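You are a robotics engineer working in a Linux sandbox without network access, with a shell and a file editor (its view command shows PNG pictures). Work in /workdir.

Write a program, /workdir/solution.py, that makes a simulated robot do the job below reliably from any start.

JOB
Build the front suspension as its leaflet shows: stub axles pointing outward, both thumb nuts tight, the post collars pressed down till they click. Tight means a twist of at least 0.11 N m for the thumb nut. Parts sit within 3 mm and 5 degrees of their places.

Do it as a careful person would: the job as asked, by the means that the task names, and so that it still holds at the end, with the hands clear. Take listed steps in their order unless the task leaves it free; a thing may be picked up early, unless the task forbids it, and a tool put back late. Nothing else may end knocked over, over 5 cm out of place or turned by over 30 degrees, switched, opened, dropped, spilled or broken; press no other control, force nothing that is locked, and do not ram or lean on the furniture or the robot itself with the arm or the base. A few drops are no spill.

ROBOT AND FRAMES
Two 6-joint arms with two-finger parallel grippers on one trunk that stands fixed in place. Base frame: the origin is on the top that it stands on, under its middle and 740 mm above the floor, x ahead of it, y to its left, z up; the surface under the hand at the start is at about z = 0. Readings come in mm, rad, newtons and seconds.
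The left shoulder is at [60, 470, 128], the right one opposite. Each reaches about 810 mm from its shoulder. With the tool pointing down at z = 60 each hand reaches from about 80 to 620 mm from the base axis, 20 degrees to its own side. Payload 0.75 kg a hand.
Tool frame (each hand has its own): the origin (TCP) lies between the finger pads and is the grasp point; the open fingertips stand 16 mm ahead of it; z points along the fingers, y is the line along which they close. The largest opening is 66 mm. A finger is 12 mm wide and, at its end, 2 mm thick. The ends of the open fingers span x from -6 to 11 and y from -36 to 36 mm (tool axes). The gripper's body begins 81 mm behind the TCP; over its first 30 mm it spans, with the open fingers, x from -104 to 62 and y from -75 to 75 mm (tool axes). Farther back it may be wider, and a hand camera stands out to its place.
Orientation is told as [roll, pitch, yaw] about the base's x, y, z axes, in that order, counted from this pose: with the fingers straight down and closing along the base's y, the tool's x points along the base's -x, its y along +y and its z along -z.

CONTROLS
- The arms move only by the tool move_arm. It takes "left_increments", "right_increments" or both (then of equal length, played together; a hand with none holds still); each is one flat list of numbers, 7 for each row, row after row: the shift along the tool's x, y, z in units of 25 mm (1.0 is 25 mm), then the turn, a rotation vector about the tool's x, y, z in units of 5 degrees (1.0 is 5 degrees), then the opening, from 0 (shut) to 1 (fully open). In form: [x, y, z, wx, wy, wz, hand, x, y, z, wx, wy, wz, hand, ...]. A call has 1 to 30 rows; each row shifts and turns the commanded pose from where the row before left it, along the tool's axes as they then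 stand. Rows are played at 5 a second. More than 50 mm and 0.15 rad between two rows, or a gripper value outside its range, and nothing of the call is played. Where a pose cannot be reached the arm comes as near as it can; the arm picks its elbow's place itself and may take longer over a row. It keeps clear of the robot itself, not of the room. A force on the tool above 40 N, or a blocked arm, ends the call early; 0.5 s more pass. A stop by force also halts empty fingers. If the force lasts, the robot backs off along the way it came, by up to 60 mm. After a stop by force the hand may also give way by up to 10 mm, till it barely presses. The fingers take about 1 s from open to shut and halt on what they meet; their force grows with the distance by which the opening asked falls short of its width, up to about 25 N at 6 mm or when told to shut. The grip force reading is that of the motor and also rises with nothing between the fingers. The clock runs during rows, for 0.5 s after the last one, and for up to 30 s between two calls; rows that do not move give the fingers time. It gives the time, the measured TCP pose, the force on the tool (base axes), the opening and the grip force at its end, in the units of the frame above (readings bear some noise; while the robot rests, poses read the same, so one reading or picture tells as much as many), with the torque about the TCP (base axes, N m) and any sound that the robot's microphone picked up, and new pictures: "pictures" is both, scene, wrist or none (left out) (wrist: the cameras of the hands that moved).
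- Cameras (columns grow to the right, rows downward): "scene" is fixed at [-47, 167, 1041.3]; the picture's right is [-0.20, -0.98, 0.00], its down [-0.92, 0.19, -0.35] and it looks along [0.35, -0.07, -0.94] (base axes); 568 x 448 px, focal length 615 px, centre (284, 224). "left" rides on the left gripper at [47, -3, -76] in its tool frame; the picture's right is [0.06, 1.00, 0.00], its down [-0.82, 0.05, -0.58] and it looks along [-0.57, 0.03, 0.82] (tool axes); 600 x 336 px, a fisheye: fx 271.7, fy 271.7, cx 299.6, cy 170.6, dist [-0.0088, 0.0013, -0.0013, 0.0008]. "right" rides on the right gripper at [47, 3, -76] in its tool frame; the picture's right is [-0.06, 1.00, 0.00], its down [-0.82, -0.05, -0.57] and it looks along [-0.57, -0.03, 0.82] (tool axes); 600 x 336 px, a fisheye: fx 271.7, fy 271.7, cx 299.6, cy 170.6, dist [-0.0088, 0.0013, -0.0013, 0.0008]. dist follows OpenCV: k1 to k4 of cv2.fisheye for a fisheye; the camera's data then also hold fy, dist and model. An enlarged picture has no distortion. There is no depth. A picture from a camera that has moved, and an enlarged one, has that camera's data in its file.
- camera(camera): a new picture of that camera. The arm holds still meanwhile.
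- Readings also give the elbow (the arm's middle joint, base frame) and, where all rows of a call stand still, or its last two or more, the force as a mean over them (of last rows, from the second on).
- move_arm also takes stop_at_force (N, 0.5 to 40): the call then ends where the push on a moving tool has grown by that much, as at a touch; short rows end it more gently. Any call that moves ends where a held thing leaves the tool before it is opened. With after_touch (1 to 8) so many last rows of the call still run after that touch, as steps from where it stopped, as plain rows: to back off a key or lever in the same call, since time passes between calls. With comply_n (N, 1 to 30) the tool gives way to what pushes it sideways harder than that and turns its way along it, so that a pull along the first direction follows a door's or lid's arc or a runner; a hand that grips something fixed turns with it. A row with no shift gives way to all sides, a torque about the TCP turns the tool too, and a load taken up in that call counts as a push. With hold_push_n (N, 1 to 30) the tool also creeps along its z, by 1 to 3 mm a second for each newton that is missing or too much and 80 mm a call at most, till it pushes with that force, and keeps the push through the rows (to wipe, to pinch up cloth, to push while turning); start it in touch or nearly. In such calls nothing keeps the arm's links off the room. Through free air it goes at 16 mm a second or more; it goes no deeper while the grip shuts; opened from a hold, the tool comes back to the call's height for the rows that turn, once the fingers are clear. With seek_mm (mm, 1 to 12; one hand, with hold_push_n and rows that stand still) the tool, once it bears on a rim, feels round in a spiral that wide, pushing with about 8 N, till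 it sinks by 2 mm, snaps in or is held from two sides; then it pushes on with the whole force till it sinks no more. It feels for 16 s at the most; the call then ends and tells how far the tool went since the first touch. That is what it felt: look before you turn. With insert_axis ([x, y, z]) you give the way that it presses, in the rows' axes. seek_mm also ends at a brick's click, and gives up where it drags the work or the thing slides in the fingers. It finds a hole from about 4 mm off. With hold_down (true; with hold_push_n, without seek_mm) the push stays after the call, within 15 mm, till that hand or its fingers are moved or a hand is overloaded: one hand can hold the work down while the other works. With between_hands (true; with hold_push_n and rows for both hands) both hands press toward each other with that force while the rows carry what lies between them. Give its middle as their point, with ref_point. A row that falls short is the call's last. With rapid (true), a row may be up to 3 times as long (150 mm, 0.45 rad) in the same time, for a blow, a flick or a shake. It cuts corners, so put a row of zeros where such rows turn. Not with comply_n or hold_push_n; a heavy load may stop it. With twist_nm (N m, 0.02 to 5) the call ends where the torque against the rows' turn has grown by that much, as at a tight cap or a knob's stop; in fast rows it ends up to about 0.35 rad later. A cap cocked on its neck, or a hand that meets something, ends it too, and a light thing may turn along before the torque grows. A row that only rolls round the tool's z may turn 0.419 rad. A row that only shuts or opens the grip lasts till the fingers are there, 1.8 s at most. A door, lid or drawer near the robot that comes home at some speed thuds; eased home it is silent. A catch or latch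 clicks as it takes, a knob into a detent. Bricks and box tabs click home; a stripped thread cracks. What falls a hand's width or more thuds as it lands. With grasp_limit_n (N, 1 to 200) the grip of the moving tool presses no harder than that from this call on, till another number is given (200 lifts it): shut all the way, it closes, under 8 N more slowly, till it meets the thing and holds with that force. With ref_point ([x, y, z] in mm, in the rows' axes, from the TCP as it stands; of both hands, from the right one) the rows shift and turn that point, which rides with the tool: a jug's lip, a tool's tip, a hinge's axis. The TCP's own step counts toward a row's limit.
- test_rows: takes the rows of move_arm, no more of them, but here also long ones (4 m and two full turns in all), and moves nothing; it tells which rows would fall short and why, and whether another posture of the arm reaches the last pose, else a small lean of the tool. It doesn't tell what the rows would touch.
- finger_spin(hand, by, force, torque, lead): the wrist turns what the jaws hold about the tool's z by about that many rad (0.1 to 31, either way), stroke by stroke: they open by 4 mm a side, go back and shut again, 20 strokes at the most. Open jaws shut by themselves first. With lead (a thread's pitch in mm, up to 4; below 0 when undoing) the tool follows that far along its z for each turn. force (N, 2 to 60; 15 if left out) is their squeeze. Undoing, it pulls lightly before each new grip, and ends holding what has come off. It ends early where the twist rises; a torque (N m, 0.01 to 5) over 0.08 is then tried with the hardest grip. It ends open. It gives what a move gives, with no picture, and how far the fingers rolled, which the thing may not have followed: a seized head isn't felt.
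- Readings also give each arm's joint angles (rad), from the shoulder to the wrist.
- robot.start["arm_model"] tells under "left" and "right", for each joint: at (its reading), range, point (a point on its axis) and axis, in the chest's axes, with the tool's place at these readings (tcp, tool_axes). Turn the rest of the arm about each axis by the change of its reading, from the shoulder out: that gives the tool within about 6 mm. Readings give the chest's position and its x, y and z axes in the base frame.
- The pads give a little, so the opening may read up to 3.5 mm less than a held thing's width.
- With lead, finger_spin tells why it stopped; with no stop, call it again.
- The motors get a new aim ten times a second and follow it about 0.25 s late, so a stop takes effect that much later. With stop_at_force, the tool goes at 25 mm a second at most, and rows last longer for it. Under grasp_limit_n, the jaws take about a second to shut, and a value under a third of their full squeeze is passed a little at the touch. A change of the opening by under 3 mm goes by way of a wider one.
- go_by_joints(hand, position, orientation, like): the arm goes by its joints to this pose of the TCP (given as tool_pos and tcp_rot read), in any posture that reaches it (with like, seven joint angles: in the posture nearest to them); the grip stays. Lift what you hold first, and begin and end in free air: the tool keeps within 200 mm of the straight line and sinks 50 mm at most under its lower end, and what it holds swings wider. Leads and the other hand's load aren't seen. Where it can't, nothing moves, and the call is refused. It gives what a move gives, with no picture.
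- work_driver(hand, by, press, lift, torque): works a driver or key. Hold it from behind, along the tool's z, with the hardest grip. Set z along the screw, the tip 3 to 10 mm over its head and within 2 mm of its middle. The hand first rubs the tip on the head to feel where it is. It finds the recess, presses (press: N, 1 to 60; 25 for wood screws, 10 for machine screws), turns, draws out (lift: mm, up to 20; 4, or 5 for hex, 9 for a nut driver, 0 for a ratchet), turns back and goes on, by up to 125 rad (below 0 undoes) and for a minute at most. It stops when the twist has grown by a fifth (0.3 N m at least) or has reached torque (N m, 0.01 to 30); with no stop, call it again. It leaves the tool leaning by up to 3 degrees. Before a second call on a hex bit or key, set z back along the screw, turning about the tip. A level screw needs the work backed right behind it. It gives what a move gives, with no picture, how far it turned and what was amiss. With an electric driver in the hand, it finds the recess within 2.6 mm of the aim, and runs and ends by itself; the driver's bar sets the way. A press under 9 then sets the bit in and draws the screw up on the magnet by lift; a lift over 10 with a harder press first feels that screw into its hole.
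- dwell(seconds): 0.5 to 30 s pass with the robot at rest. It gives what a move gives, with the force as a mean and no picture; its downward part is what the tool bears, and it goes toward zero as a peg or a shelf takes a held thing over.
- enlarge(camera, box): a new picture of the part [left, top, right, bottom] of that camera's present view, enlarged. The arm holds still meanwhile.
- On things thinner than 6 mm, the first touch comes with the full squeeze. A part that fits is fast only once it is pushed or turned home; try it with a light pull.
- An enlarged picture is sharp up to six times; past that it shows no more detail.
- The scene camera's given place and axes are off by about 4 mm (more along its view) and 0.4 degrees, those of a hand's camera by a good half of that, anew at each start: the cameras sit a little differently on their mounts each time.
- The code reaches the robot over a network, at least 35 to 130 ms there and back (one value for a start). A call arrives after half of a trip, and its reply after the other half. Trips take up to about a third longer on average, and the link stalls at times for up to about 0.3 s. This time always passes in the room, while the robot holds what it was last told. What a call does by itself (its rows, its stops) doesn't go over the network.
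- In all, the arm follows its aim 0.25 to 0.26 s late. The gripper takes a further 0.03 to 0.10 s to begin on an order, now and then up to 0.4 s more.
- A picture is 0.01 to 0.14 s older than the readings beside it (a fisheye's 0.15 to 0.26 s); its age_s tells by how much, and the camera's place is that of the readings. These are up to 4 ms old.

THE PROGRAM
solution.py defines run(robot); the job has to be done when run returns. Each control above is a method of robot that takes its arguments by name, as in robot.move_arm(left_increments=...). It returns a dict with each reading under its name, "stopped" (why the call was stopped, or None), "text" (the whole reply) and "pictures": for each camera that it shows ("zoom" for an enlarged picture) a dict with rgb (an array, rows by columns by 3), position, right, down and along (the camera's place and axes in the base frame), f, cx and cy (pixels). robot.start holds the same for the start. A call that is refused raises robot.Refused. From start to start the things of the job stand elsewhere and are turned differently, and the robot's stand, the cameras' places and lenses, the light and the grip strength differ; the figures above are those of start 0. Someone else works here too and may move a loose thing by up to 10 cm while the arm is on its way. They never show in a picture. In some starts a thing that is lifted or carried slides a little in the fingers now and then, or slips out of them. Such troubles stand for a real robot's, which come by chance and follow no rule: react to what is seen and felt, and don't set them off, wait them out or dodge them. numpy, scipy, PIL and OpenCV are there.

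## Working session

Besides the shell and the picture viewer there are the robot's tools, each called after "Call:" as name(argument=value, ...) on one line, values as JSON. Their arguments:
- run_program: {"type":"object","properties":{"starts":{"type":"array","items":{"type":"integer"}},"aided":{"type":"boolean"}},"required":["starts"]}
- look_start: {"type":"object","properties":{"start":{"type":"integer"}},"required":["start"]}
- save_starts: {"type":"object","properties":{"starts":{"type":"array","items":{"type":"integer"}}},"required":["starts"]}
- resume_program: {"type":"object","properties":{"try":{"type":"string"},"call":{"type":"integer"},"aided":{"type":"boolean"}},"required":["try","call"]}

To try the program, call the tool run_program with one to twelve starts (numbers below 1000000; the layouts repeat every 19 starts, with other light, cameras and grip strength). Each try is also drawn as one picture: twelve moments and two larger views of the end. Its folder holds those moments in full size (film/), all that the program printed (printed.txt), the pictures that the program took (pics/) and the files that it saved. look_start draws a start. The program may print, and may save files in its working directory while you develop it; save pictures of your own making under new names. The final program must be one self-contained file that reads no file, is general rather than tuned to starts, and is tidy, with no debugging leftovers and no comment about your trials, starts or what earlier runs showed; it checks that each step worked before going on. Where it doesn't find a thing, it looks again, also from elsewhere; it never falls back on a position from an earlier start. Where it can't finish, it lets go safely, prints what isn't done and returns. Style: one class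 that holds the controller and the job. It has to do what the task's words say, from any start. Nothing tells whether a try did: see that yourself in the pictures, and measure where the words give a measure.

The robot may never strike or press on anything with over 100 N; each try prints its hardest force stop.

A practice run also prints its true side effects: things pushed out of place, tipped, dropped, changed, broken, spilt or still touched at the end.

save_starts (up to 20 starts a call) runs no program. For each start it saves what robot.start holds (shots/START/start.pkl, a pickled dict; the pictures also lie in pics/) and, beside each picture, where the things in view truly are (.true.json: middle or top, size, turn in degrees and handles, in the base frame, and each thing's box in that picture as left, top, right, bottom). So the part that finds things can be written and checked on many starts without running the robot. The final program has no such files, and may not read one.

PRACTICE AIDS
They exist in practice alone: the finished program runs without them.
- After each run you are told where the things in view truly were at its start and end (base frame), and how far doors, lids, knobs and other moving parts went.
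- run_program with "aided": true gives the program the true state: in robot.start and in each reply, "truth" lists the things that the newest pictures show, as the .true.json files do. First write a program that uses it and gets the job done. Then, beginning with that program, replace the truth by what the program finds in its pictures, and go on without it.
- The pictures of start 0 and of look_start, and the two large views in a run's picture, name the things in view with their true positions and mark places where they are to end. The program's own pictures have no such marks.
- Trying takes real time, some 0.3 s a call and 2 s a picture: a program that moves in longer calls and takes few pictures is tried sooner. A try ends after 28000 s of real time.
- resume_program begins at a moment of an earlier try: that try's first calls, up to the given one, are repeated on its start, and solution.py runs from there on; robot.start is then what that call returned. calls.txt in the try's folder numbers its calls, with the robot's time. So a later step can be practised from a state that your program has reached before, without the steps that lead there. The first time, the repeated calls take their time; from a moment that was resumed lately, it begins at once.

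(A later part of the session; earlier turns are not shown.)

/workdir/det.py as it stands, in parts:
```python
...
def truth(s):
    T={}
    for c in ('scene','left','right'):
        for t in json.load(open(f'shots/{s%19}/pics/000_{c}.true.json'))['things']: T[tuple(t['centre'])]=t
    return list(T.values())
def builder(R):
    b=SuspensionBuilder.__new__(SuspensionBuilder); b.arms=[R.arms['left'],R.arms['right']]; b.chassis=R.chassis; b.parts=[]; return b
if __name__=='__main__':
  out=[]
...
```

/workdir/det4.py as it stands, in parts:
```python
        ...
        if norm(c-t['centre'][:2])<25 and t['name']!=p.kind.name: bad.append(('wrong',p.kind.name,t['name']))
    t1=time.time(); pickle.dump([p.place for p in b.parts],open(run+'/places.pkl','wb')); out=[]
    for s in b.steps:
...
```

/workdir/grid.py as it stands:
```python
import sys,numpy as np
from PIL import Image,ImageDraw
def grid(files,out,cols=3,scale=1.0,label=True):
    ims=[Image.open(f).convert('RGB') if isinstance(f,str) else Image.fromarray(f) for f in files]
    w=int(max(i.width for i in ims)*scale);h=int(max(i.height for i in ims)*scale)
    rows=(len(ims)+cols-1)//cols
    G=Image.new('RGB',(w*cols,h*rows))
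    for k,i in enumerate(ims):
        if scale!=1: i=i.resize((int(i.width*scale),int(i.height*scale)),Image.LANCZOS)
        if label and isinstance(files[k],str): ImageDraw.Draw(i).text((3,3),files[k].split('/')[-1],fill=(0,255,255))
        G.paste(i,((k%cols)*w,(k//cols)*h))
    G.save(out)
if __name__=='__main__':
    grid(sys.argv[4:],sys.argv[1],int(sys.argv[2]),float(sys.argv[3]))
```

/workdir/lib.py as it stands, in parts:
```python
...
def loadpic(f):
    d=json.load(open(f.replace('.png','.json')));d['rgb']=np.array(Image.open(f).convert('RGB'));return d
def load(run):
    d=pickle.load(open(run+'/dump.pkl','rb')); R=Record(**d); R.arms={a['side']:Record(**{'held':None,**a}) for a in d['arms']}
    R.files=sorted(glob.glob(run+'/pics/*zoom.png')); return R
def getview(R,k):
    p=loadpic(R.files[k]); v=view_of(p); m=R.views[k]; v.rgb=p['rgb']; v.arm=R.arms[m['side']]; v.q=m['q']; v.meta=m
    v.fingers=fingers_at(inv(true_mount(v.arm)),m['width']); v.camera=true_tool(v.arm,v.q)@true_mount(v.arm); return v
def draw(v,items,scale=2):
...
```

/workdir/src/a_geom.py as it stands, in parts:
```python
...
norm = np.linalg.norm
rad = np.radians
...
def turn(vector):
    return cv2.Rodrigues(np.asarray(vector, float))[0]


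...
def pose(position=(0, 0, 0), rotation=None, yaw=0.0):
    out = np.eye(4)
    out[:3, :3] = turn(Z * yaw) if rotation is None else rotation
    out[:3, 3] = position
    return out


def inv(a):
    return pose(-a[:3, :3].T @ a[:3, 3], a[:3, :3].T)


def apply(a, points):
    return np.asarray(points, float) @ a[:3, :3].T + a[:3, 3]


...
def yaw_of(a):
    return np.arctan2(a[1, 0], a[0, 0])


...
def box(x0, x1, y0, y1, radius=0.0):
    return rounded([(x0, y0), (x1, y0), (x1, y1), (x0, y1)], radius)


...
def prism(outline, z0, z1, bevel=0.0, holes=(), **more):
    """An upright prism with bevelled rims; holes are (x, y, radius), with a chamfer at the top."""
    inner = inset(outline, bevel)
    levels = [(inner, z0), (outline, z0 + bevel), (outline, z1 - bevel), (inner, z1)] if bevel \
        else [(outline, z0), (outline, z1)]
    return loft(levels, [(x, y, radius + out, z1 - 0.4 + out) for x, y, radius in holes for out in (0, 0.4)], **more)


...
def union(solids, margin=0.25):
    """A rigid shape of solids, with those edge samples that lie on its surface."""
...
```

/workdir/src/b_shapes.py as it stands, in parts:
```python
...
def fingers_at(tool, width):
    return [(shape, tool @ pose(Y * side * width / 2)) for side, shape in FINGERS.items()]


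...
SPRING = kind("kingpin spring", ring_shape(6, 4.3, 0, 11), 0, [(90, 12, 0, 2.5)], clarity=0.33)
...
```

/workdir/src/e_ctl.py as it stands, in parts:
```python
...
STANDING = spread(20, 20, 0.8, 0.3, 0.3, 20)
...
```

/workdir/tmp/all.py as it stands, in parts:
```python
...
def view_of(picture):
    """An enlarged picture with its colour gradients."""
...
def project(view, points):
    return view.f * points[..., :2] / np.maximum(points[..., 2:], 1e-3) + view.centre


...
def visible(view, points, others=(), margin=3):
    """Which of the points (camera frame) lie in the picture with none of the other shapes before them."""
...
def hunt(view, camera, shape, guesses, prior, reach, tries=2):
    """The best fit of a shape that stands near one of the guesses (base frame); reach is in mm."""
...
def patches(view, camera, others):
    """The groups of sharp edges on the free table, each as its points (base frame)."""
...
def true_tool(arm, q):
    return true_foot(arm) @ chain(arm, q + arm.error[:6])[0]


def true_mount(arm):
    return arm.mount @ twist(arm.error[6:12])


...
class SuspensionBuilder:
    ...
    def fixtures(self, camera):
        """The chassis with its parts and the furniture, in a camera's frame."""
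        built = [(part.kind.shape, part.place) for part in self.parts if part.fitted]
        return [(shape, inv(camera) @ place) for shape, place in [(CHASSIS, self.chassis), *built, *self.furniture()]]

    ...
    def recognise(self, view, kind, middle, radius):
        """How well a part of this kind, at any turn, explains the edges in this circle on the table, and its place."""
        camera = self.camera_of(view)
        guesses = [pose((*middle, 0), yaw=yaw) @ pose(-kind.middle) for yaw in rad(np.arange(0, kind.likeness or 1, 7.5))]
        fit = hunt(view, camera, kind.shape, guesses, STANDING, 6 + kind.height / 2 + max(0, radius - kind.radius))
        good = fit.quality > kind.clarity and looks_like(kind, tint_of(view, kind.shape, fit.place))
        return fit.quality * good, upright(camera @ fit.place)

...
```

Call:
resume_program(try="018_start35", call=440)

```text
start 35: the program crashed; ended at 932 s after 91 calls; force stops 1, the hardest at 44 N; side effects: fs collar0 is still touched; picture: runs/021_start35/film.png
truly, at the start (base frame, mm): riser block middle [206.0, 287.0, 4.0], turned -76.0 degrees; lower wishbone middle [1.0, 191.0, 23.0], turned -138.0 degrees; left steering block middle [230.0, 382.0, 9.0], turned -46.0 degrees; kingpin spring middle [357.0, 27.0, 6.0], turned 178.0 degrees; upper wishbone middle [118.0, 224.0, 4.0], turned 56.0 degrees; riser block middle [197.0, -184.0, 4.0], turned 3.0 degrees; lower wishbone middle [111.0, -167.0, 23.0], turned 139.0 degrees; right steering block middle [422.0, -262.0, 9.0], turned 113.0 degrees; kingpin spring middle [301.0, -81.0, 6.0], turned -81.0 degrees; upper wishbone middle [257.0, -282.0, 4.0], turned -80.0 degrees; cross brace middle [299.0, -157.0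, 4.0], turned 109.0 degrees; foam bumper middle [256.0, 193.0, 11.0], turned -95.0 degrees; bumper plate middle [362.0, -135.0, 4.0], turned 104.0 degrees; thumb nut middle [67.0, 31.0, 6.0], turned -64.0 degrees; post collar middle [165.0, 95.0, 5.0], turned -70.0 degrees; thumb nut middle [99.0, -76.0, 6.0], turned -41.0 degrees
truly, at the end (base frame, mm): riser block middle [267.0, -14.0, 27.0], turned -90.0 degrees; lower wishbone middle [267.0, -43.0, 53.0], turned -90.0 degrees; left steering block middle [278.0, 100.0, 47.0], turned -88.0 degrees; kingpin spring middle [266.0, 92.0, 59.0], turned -111.0 degrees; upper wishbone middle [267.0, 63.0, 70.0], turned 90.0 degrees; riser block middle [267.0, 34.0, 27.0], turned -90.0 degrees; lower wishbone middle [267.0, 63.0, 53.0], turned 90.0 degrees; right steering block middle [279.0, -80.0, 46.0], turned -91.0 degrees; kingpin spring middle [267.0, -73.0, 58.0], turned 14.0 degrees; upper wishbone middle [267.0, -43.0, 69.0], turned -91.0 degrees; cross brace middle [283.0, 10.0, 78.0], turned 90.0 degrees; foam bumper middle [202.0, 10.0, 34.0], turned -90.0 degrees; bumper plate middle [205.0, 10.0, 49.0], turned 90.0 degrees; thumb nut middle [67.0, 31.0, 6.0], turned -64.0 degrees; post collar middle [205.0, 40.0, 58.0], turned 131.0 degrees; thumb nut middle [283.0, 34.0, 88.0], turned -1.0 degrees
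wall 172 cpu 6
Traceback (most recent call last):
  File "solution.py", line 1388, in run
    def run(robot): main(robot, body, '/workdir/runs/018_start35/st/440.pkl')
                    ~~~~^^^^^^^^^^^^^^^^^^^^^^^^^^^^^^^^^^^^^^^^^^^^^^^^^^^^^
  File "solution.py", line 1361, in main
    body(B)
    ~~~~^^^
  File "solution.py", line 1382, in body
    b.play(arm, [base + q] * 3); show('push %d' % d); rec.append((arm.q.copy(), arm.command.copy(), b.reply[arm.side + '_mean force'], b.reply[arm.side + '_torque']))
                                 ~~~~^^^^^^^^^^^^^^^
  File "solution.py", line 1373, in show
    say(tag, 'tips', apply(inv(seat) @ t, TIPS), 'tilt', np.degrees(turn_of(t @ inv(tool))), 'lag', ((arm.q - arm.command) * 1000).round(), 'F', r[arm.side + '_mean force'], arm.width)
                                                                                                                                                 ~^^^^^^^^^^^^^^^^^^^^^^^^^^
KeyError: 'left_mean force'
```

```bash
cd /workdir && cat runs/021_start35/log.txt | sed 's/  */ /g' | cut -c1-300; python grid.py tmp/g.png 4 0.5 $(ls runs/021_start35/pics/*zoom.png | tail -20)
```

```text
 799 1 c443 v-1 plan foam bumper [257.75 195.22 0. ] left 0.00 False
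 806 1 c445 v0 inspect foam bumper 0.59 [-0.01 0.03 -0.44] [-1.12 0.45 0.11 -0.02 0. -0.11]
 813 1 c449 v0 grasp 41.10 [ 0.27 0.77 -0.19 -0.08 -0.02 -0.12] 33.00
 815 1 c451 v1 grip foam bumper 0.57 320.93 [ 0.18 0.01 -0.13 0.06 -0.06 0.08]
 818 2 c453 v2 grip foam bumper 0.66 320.99 [ 0.02 0. -0.05 -0.11 0.2 -0. ]
 818 2 c454 v3 chassis 0.73 156.24 [-0.02 0.1 0.15 -0.01 0. 0.03]
 826 2 c459 v3 engage [-0.04 -0.25 2.35 0.2 -0.25 2.17] [ 0.4 0.25 -2.18 0. 0.25 -2.56] [0.64, -3.52, 4.4]
 836 2 c466 v3 engage [ 0.36 -0.25 2.86 0.6 -0.25 2.92] [ 0.28 -0.77 -3.27 0.25 -0.77 -3.47] [0.32, -3.45, 6.2]
 840 2 c467 v3 down [ 0.31 -0.81 0.28 0.03 -0.04 0.03] [0.74, -2.89, 4.04]
 843 2 c470 v4 check 0.63 381.56 [ 0.6 -0.27 0.38 -0.26 0.19 -0.05]
 843 2 c470 v4 SAVED
 843 2 c470 v4 plan bumper plate [ 362.87 -132.11 0. ] right 0.00 False
 851 3 c473 v5 inspect bumper plate 0.62 [ 0.11 -1.6 -0.23] [ 0.11 0.41 0.62 -0.02 0.12 0.07]
 857 3 c477 v5 grasp 19.40 [ 0.3 0.67 0.88 -0.17 0.13 -0.05] 33.10
 859 3 c479 v6 grip bumper plate 0.63 381.56 [ 0.33 0.04 -0.29 0.23 0.42 0.08]
 862 3 c481 v7 grip bumper plate 0.63 385.83 [ 0.09 -0.05 -0.03 0.16 -0.02 0.06]
 862 3 c482 v8 chassis 0.74 219.18 [ 0.29 -0.19 0.05 -0.01 -0.06 0.05]
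 870 3 c487 v8 engage [ 0.2 0.14 1.91 -0. 0.14 2.16] [-0.75 -0.33 -4.61 -0.62 -0.33 -4.67] [-0.24, -1.68, 1.92]
 873 3 c488 v8 down [-0.56 -0.26 0.24 0.02 0.18 0.03] [0.05, 3.75, 4.0]
 876 3 c491 v9 check 0.54 457.00 [-0.73 -0.59 0.54 -0.05 0.48 0.03]
 876 3 c491 v9 SAVED
 876 4 c491 v9 plan post collar [164.75 96.58 0. ] left 0.00 False
 885 5 c494 v10 inspect post collar 0.74 [-0.08 -1.24 -0.19] [-0.83 0.01 0.24 -0.02 -0.04 -0.05]
 891 5 c498 v10 grasp 13.80 [-0.21 -0.27 0.07 0.1 0.02 0.31] 32.10
 893 5 c500 v11 grip post collar 0.70 152.60 [ 0.08 -0.03 -0.27 -0.09 -0.02 -0.05]
 902 5 c503 v12 grip post collar 0.72 151.90 [ 0.03 0.03 -0.09 -0.01 -0.04 -0.05]
 902 6 c504 v13 chassis 0.77 289.59 [-0.14 0.1 0.29 0. 0.06 0.03]
 907 6 c507 v13 engage [0.1 0.12 3.46] [ 0.07 -0.27 -5.64] [0.16, -1.59, 3.53]
 909 6 c508 v13 SOUND ['heard: snap'] {}
 909 6 c508 v13 down [-0.03 0.22 0.55 0.12 -0.09 -0.05] [-0.02, -2.33, 12.22]
 912 6 c511 v14 check 0.62 194.38 [-0.39 0.3 1.25 0.01 0.23 -0.11]
 912 6 c511 v14 SAVED
 918 6 c515 v14 over tips [-0.08 0.08 28.18] tilt [ 0.09 0.09 -0.01] lag [-2. -7. 11. -8. -5. 3.] F [-2.11, 6.99, -1.45] 9.40
 918 6 c515 v14 SAVED
 920 6 c517 v15 near tips [ 0.13 -0.17 12.9 ] tilt [0.26 0.11 0.07] lag [ -2. -12. -8. -5. 6. 4.] F [0.95, -2.69, 4.04] 9.40
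 922 6 c519 v16 push 3 tips [ 0.18 -0.57 10.3 ] tilt [0.17 0.02 0.06] lag [ -2. -13. -9. -6. 5. 5.] F [1.11, -3.75, 7.92] 9.40
 923 6 c520 v16 push 6 tips [ 0.19 -0.7 10.19] tilt [ 0.07 -0.02 0.06] lag [ -1. -17. -12. -6. 11. 5.] F [1.31, -4.98, 15.78] 9.40
 924 6 c521 v16 push 9 tips [ 0.2 -1.05 10.17] tilt [-0.09 -0.08 -0.06] lag [ -1. -22. -15. -6. 16. 3.] F [1.09, -3.79, 18.18] 9.90
 925 6 c523 v17 push 12 tips [ 0.51 -1.46 10.03] tilt [-0.49 -0.17 -0.06] lag [ -2. -29. -15. -6. 15. 2.] F [0.9, -1.76, 20.45] 10.60
 926 6 c524 v17 push 15 tips [ 0.75 -1.75 10.12] tilt [-0.79 -0.34 -0.06] lag [ -2. -35. -15. -7. 16. 3.] F [0.74, -0.45, 23.1] 10.60
 928 6 c525 v17 push 18 tips [ 0.75 -1.97 10.01] tilt [-0.84 -0.36 -0.06] lag [ -2. -39. -19. -7. 23. 3.] F [-0.83, 2.25, 27.16] 11.00
 929 6 c527 v18 push 21 tips [ 0.87 -2.13 9.99] tilt [-1.06 -0.44 -0.06] lag [ -2. -45. -20. -7. 26. 3.] F [-0.47, 2.82, 31.06] 11.40
 930 6 c528 v18 push 24 tips [ 0.88 -2.48 9.98] tilt [-1.22 -0.51 -0.06] lag [ -2. -50. -23. -7. 31. 3.] F [-1.15, 4.87, 35.08] 11.70
 931 6 c529 v18 push 27 tips [ 0.86 -2.65 9.95] tilt [-1.47 -0.48 -0.06] lag [ -3. -56. -23. -5. 34. 2.] F [-1.94, 6.59, 39.32] 12.20
 932 6 c531 v19 STOP move_arm stopped in row 2 (left hand): the force on the tool passed its limit at 44 N (the readings are from after the stop); the commanded pose is now the measured one []
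```

View /workdir/tmp/g.png

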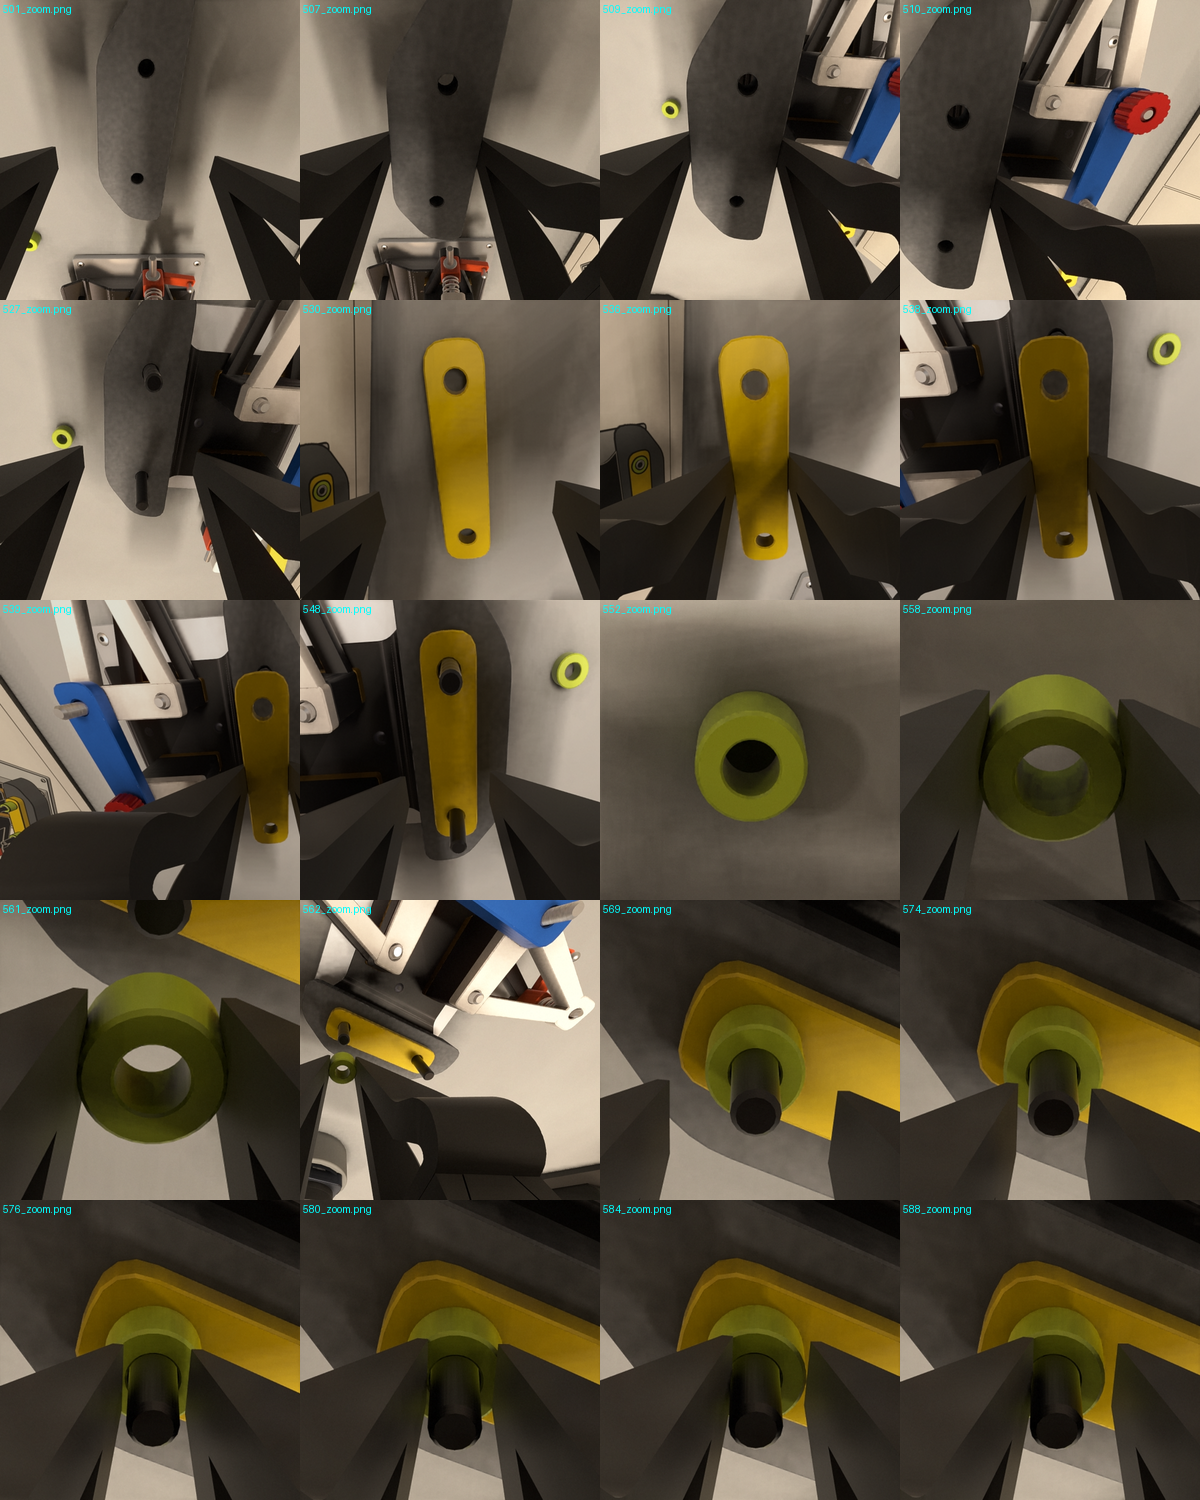

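```bash
cd /workdir && export OMP_NUM_THREADS=1 && cat > spr.py <<'E'
from det import *
from grid import grid
def probe(run, P, first, last=None, out='tmp/g.png', kind=SPRING):
    R=load(run); b=builder(R); ims=[]
    for k,m in list(enumerate(R.views))[first:last]:
        if m['held']: continue
        v=Record(f=m['f'],centre=m['centre'],size=np.array([600,600])); arm=R.arms[m['side']]; cam=true_tool(arm,m['q'])@true_mount(arm)
        p=apply(inv(cam),[P]); oth=fingers_at(inv(true_mount(arm)),m['width'])+b.fixtures(cam)
        if not visible(v,p,oth[:2])[0]: continue
        v=getview(R,k); px=project(v,p)[0]
        sp=[cv2.minEnclosingCircle(q[:,:2].astype(np.float32))+(len(q),) for q in patches(v,cam,oth)]
        sp=[s for s in sp if norm(np.array(s[0])-P[:2])<25]
        print(k,m['side'],'dist %.0f'%norm(p),px,visible(v,p,oth),[(np.round(s[0]),round(s[1],1),s[2],round(b.recognise(v,kind,s[0],s[1])[0],2)) for s in sp])
        im=cv2.getRectSubPix(v.rgb,(100,100),tuple(px.astype(float))); ims.append(cv2.resize(im,None,fx=3,fy=3,interpolation=cv2.INTER_CUBIC))
    return ims
if __name__=='__main__':
    ims=probe('runs/014_start36',np.array([521,-190,5.]),79)
    for run,s in (('runs/013_start20',20),('runs/013_start32',32)):
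        pl=[p for p in pickle.load(open(run+'/places.pkl','rb'))[6:8] if p is not None]
        t=max((t for t in truth(s) if 'spring' in t['name']),key=lambda t:norm(np.array(t['centre'][:2])-pl[0][:2,3])); print(run,t['centre'])
        ims+=probe(run,np.array(t['centre']),13)
    grid(ims[:16],'tmp/g.png',4,1.0)
E
python spr.py; sed -n '/c265/,$p' runs/014_start36/log.txt | head -5
```

```text
80 right dist 403 [350.51 435.  ] [False] []
81 right dist 427 [483.11 454.48] [False] []
82 right dist 417 [164.64 473.86] [False] []
100 right dist 319 [375.23 431.82] [False] []
101 right dist 300 [173.26 333.3 ] [False] []
104 right dist 361 [457.41 513.71] [False] []
106 right dist 282 [136.67 134.35] [False] []
108 right dist 334 [ 19.57 331.15] [False] []
109 right dist 311 [468.91 388.98] [False] []
110 right dist 294 [415.91 224.9 ] [False] []
111 right dist 336 [308.23 577.8 ] [False] []
113 right dist 375 [154.76 545.73] [False] []
116 right dist 418 [156.14 470.62] [False] []
121 left dist 537 [110.14 565.68] [False] []
122 right dist 435 [438.63 583.57] [False] []
125 right dist 375 [413.4 338.9] [False] []
135 right dist 334 [ 21.06 333.17] [False] []
146 right dist 361 [458.24 521.26] [False] []
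147 right dist 299 [176.45 338.59] [False] []
159 right dist 374 [149.59 548.8 ] [False] []
180 right dist 292 [416.35 229.78] [False] []
185 right dist 340 [304.75 575.65] [False] []
runs/013_start20 [279.0, -68.0, 6.0]
13 right dist 371 [151.6  287.24] [ True] [(array([280., -70.]), 12.7, 78, np.float64(0.69))]
18 right dist 364 [435.49 263.8 ] [ True] [(array([277., -73.]), 14.5, 87, np.float64(0.54))]
23 right dist 395 [ 34.16 287.27] [ True] [(array([284., -57.]), 20.0, 103, np.float64(0.45))]
24 right dist 347 [258.12 250.89] [ True] [(array([281., -70.]), 22.3, 107, np.float64(0.61))]
25 right dist 425 [119.02 530.54] [ True] [(array([285., -45.]), 34.0, 132, np.float64(0.49))]
runs/013_start32 [519.0, 239.0, 6.0]
16 left dist 424 [367.56 509.56] [False] []
27 left dist 404 [174.96 450.74] [False] []
 515  80 c265 v79 inspect kingpin spring 0.02 [0.   0.   0.02] [-5.04 -9.29 -0.04  0.   -0.   -1.91]
```

View /workdir/tmp/g.png

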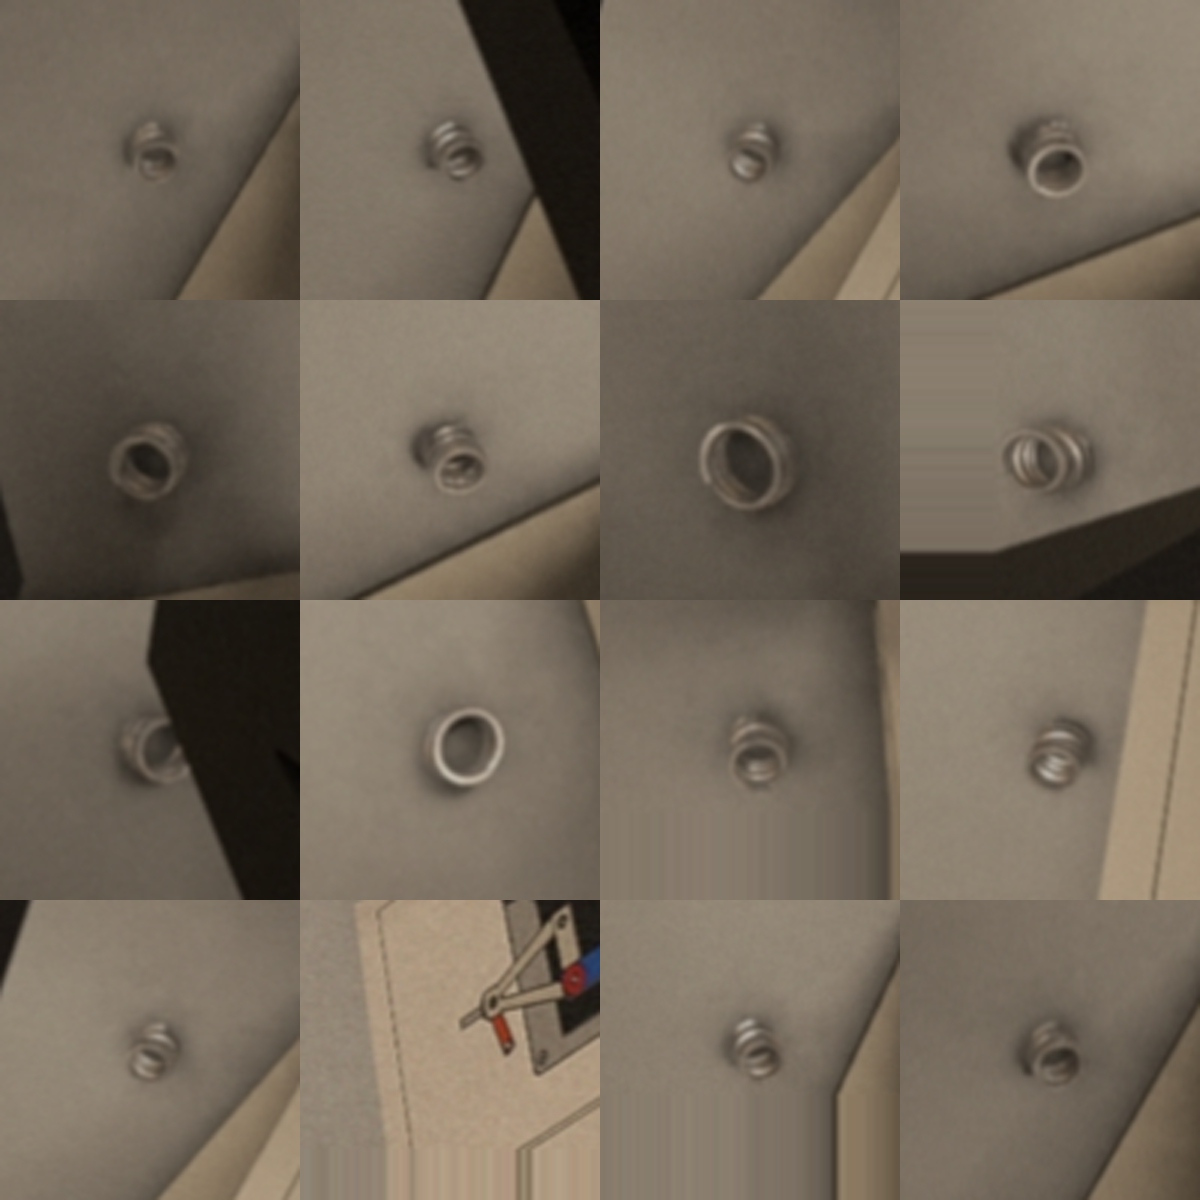

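```bash
cd /workdir && export OMP_NUM_THREADS=1 && cat > mos.py <<'E'
from det import *
from grid import grid
ims=[]
for run in sys.argv[1:]:
    R=load(run); b=builder(R)
    xs=np.arange(330,-330,-1.5); ys=np.arange(480,-520,-1.5); G=np.stack(np.meshgrid(xs,ys,indexing='ij'),-1); P=np.c_[G.reshape(-1,2),np.zeros(G.size//2)]
    W=P+[R.chassis[0,3],R.chassis[1,3],0]; best=np.full(len(P),-1.0); out=np.zeros((len(P),3),np.uint8)
    for k,m in enumerate(R.views):
        if m['tag']!='survey': continue
        v=getview(R,k); L=apply(inv(v.camera),W); ok=visible(v,L,v.fingers); sc=v.camera[2,3]/norm(L,axis=1)*ok; up=ok&(sc>best)
        px=project(v,L[up]).round().astype(int); out[up]=v.rgb[px[:,1],px[:,0]]; best[up]=sc[up]
    im=np.ascontiguousarray(out.reshape(len(xs),len(ys),3))
    f=lambda x,y:(int((480-y)/1.5),int((330-x)/1.5))
    cv2.rectangle(im,f(125,245),f(340,-220),(0,255,0),1); cv2.rectangle(im,f(125,245-645-R.chassis[1,3]),f(340,-900),(0,255,0),1); cv2.putText(im,'%s %.0f %.0f'%(run[-2:],*R.chassis[:2,3]),(5,430),0,0.6,(0,255,255),1)
    ims.append(im)
grid(ims,'tmp/g.png',2,1.0)
E
python mos.py runs/013_start{20,23,27,30,32,33}
```

```text
(no output)
```

View /workdir/tmp/g.png

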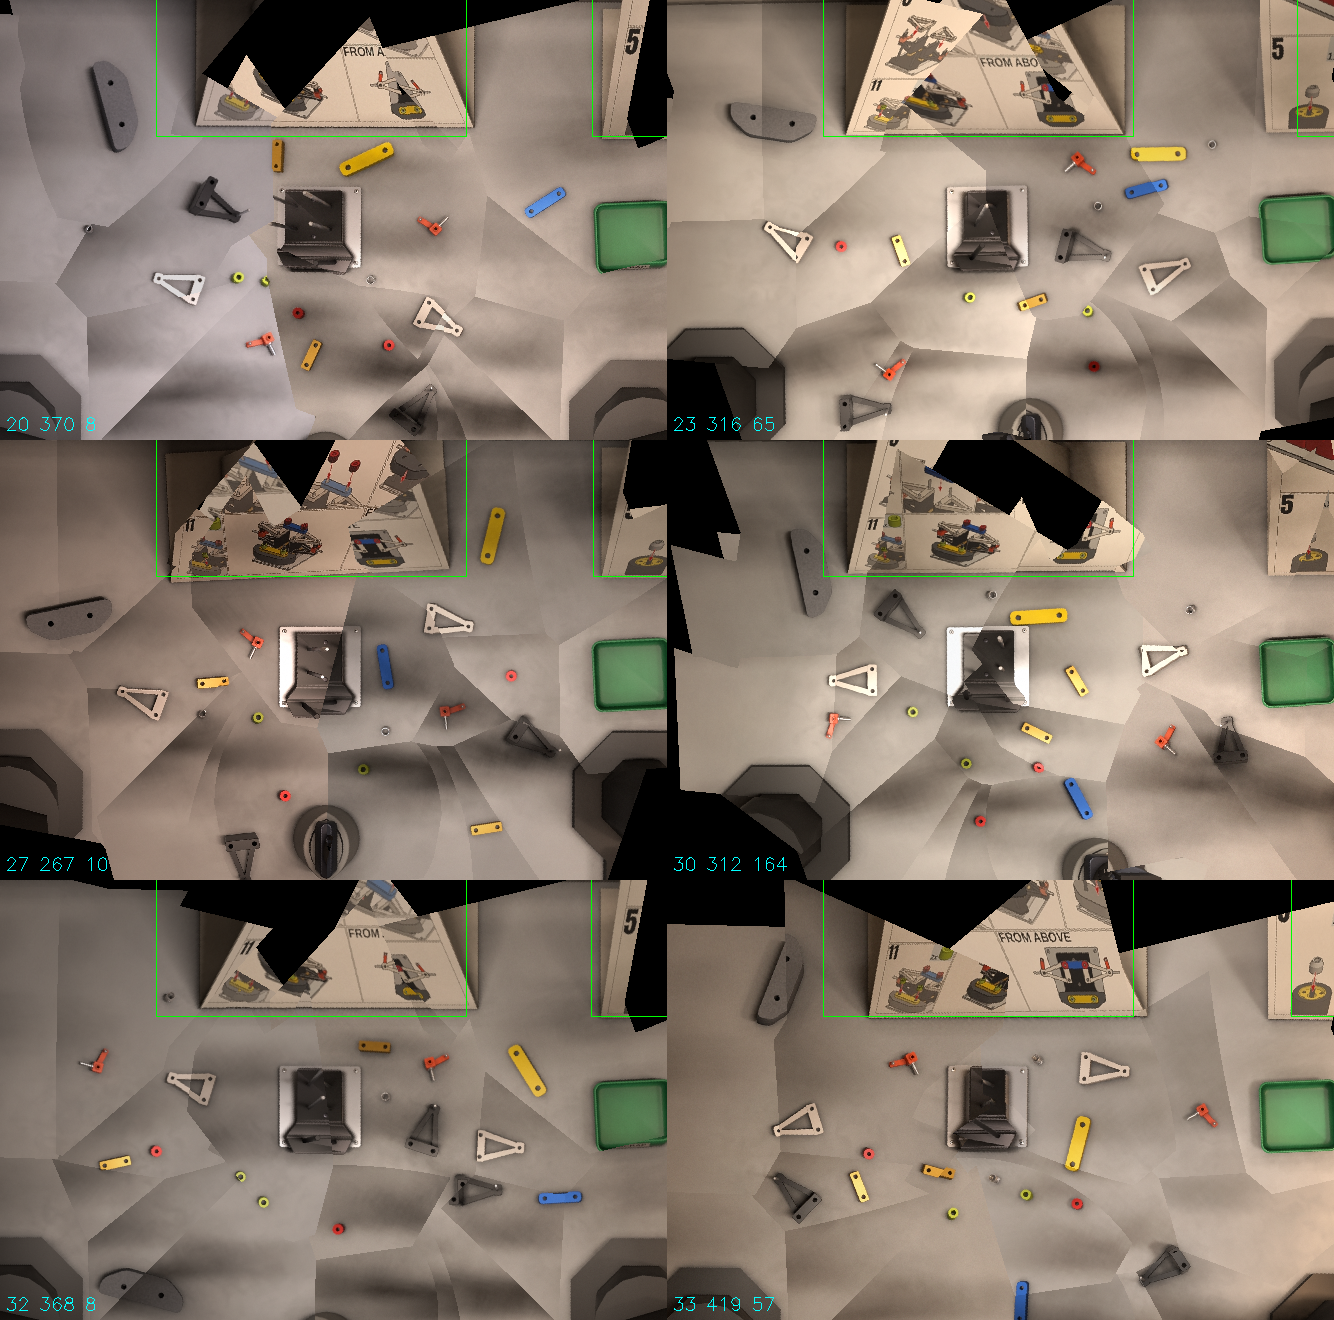

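```bash
cd /workdir && export OMP_NUM_THREADS=1 && cat > leaf.py <<'E'
from det import *
from grid import grid
from scipy.optimize import least_squares
ims=[]
for run in sys.argv[1:]:
    R=load(run); b=builder(R); vs=[]
    for k,m in enumerate(R.views):
        if m['held']: continue
        v=Record(f=m['f'],centre=m['centre'],size=np.array([600,600])); arm=R.arms[m['side']]; cam=true_tool(arm,m['q'])@true_mount(arm)
        c=[visible(v,apply(inv(cam)@R.chassis,[[130,y,0],[200,y,70]]),fingers_at(inv(true_mount(arm)),m['width']),30).all() for y in (-215,200)]
        if any(c): vs.append((k,c))
    print(run,vs)
    best=None
    for lean in (35,40,45,50,55,60):
        sh=union([prism(box(0,297,-210,210),-1,0,frame=pose(rotation=turn(-Y*rad(lean))),gap=8)]); out=[]
        for k,c in vs[:3]+vs[-2:]:
            v=getview(R,k)
            f=hunt(v,v.camera,sh,[R.chassis@pose((130,-8,0),yaw=rad(a)) for a in (-3,-1.5,0,1.5,3)],STANDING,40,tries=3)
            p=inv(R.chassis)@v.camera@f.place; out.append('%.2f(%.0f %.0f %.1f)'%(f.quality,p[0,3],p[1,3],np.degrees(yaw_of(p))))
            if lean==45: ims.append(draw(v,[(sh,f.place,v.fingers)],1))
        print(lean,*out)
grid(ims[:9],'tmp/g.png',3,0.7)
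E
python leaf.py runs/013_start{27,33}
```

```text
runs/013_start27 [(28, [np.True_, np.False_])]
35 0.62(153 15 -5.5) 0.62(153 15 -5.5)
40 0.57(157 14 -7.1) 0.57(157 14 -7.1)
45 0.56(164 13 -9.3) 0.56(164 13 -9.3)
50 0.63(117 29 7.3) 0.63(117 29 7.3)
55 0.69(126 30 4.6) 0.69(126 30 4.6)
60 0.81(129 27 3.2) 0.81(129 27 3.2)
runs/013_start33 []
35
40
45
50
55
60
```

View /workdir/tmp/g.png

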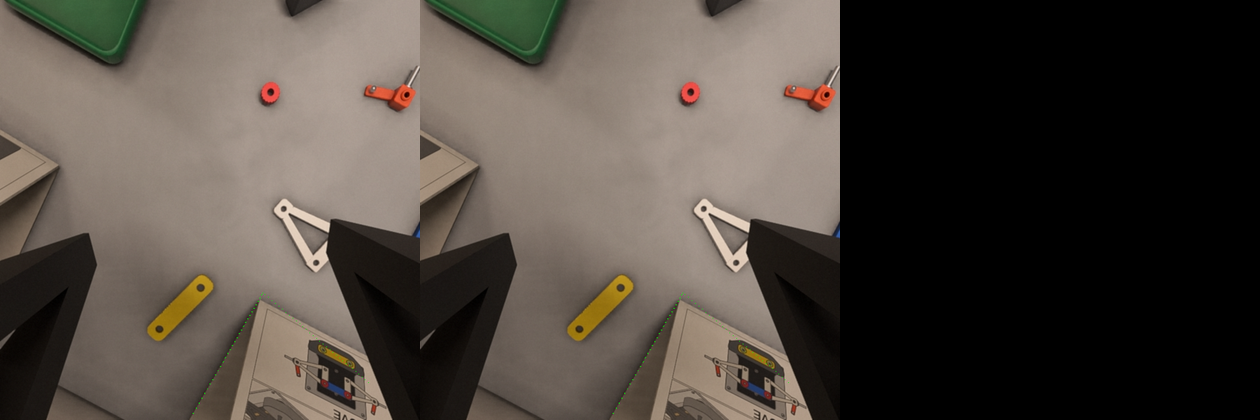

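```bash
cd /workdir && export OMP_NUM_THREADS=1 && cat > leaf2.py <<'E'
from det import *
from grid import grid
ims=[]
for s,run in ((8,'runs/013_start27'),(14,'runs/013_start33'),(1,'runs/013_start20'),(11,'runs/013_start30')):
    R=load(run); p=loadpic(f'shots/{s}/pics/000_scene.png'); v=view_of(p); v.rgb=p['rgb']; v.fingers=[]
    cam=pose(p['position'],Rotation.from_matrix(np.array([p['right'],p['down'],p['along']]).T).as_matrix()); res=[]
    for lean in (45,50,55,60,65,70):
      for L in (280,297,320):
        sh=union([prism(box(0,L,-208,208),-1,0,frame=pose(rotation=turn(-Y*rad(lean))),gap=8)])
        f=hunt(v,cam,sh,[R.chassis@pose((130,-8,0),yaw=rad(a)) for a in (-3,-1.5,0,1.5,3)],STANDING,40,tries=3)
        q=inv(R.chassis)@cam@f.place; res.append((f.quality,lean,L,q[:2,3].round(),round(np.degrees(yaw_of(q)),1),sh,f.place))
    res.sort(key=lambda r:-r[0]); print(s,[(round(r[0],2),)+r[1:5] for r in res[:4]]); ims.append(draw(v,[res[0][5:]],1))
grid(ims,'tmp/g.png',2,1.0)
E
python leaf2.py
```

```text
8 [(0.68, 60, 320, array([124.,  24.]), np.float64(4.8)), (0.64, 55, 297, array([146.,  31.]), np.float64(5.6)), (0.63, 60, 280, array([142.,  28.]), np.float64(2.6)), (0.63, 70, 320, array([144.,  25.]), np.float64(3.0))]
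14 [(0.72, 60, 320, array([118., -33.]), np.float64(1.5)), (0.71, 60, 280, array([118., -33.]), np.float64(1.5)), (0.71, 60, 297, array([118., -33.]), np.float64(1.5)), (0.66, 65, 297, array([118., -26.]), np.float64(1.4))]
1 [(0.76, 60, 297, array([132., -27.]), np.float64(1.4)), (0.69, 60, 320, array([109., -39.]), np.float64(0.4)), (0.6, 45, 280, array([131.,  -8.]), np.float64(1.2)), (0.59, 65, 280, array([167., -18.]), np.float64(1.6))]
11 [(0.57, 60, 297, array([154.,   1.]), np.float64(0.7)), (0.56, 65, 280, array([155.,  -5.]), np.float64(-1.0)), (0.56, 65, 297, array([155.,  -5.]), np.float64(-1.2)), (0.55, 55, 297, array([155.,   2.]), np.float64(-0.6))]
```

View /workdir/tmp/g.png

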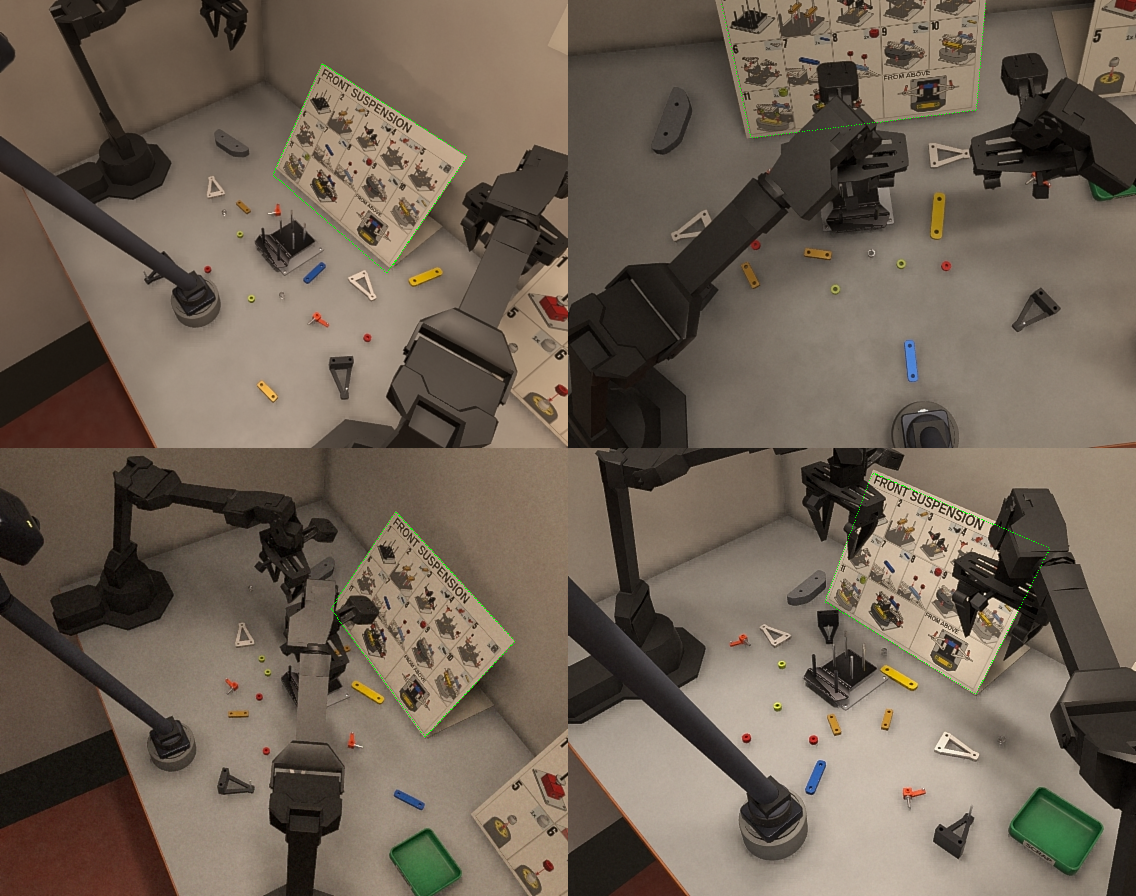

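```bash
cd /workdir && export OMP_NUM_THREADS=1 && cat > spr2.py <<'E'
from det import *
from grid import grid
import re
S=[]
for run in sorted(glob.glob('runs/014*')):
    R=load(run)
    for l in open(run+'/log.txt'):
        m=re.search(r' v(\d+) (inspect|grip) kingpin spring ([\d.]+)',l)
        if m and float(m[3])>0.1:
            k=int(m[1]); v=getview(R,k); me=v.meta
            if m[2]=='grip': pl=inv(true_mount(v.arm))@me['grip']
            else:
                P=[p for n,p,f in me['parts'] if n=='kingpin spring' and p is not None and not f]; pl=min((inv(v.camera)@p for p in P),key=lambda p:norm(p[:2,3]))
            S.append((m[2],v,pl))
if __name__=='__main__':
  ims=[]
  for t,v,pl in [s for s in S if s[0]=='inspect']+[s for s in S if s[0]=='grip'][:5]:
    f=hunt(v,v.camera,SPRING.shape,[v.camera@pl],STANDING,4); im=draw(v,[(SPRING.shape,f.place,v.fingers)],1); c=project(v,apply(f.place,SPRING.shape.middle)); s=int(22*v.f/f.place[2,3])
    ims.append(cv2.resize(cv2.getRectSubPix(im,(s,s),tuple(c)),(320,320)))
  grid(ims,'tmp/g.png',4,1.0)
E
python spr2.py
```

```text
(no output)
```

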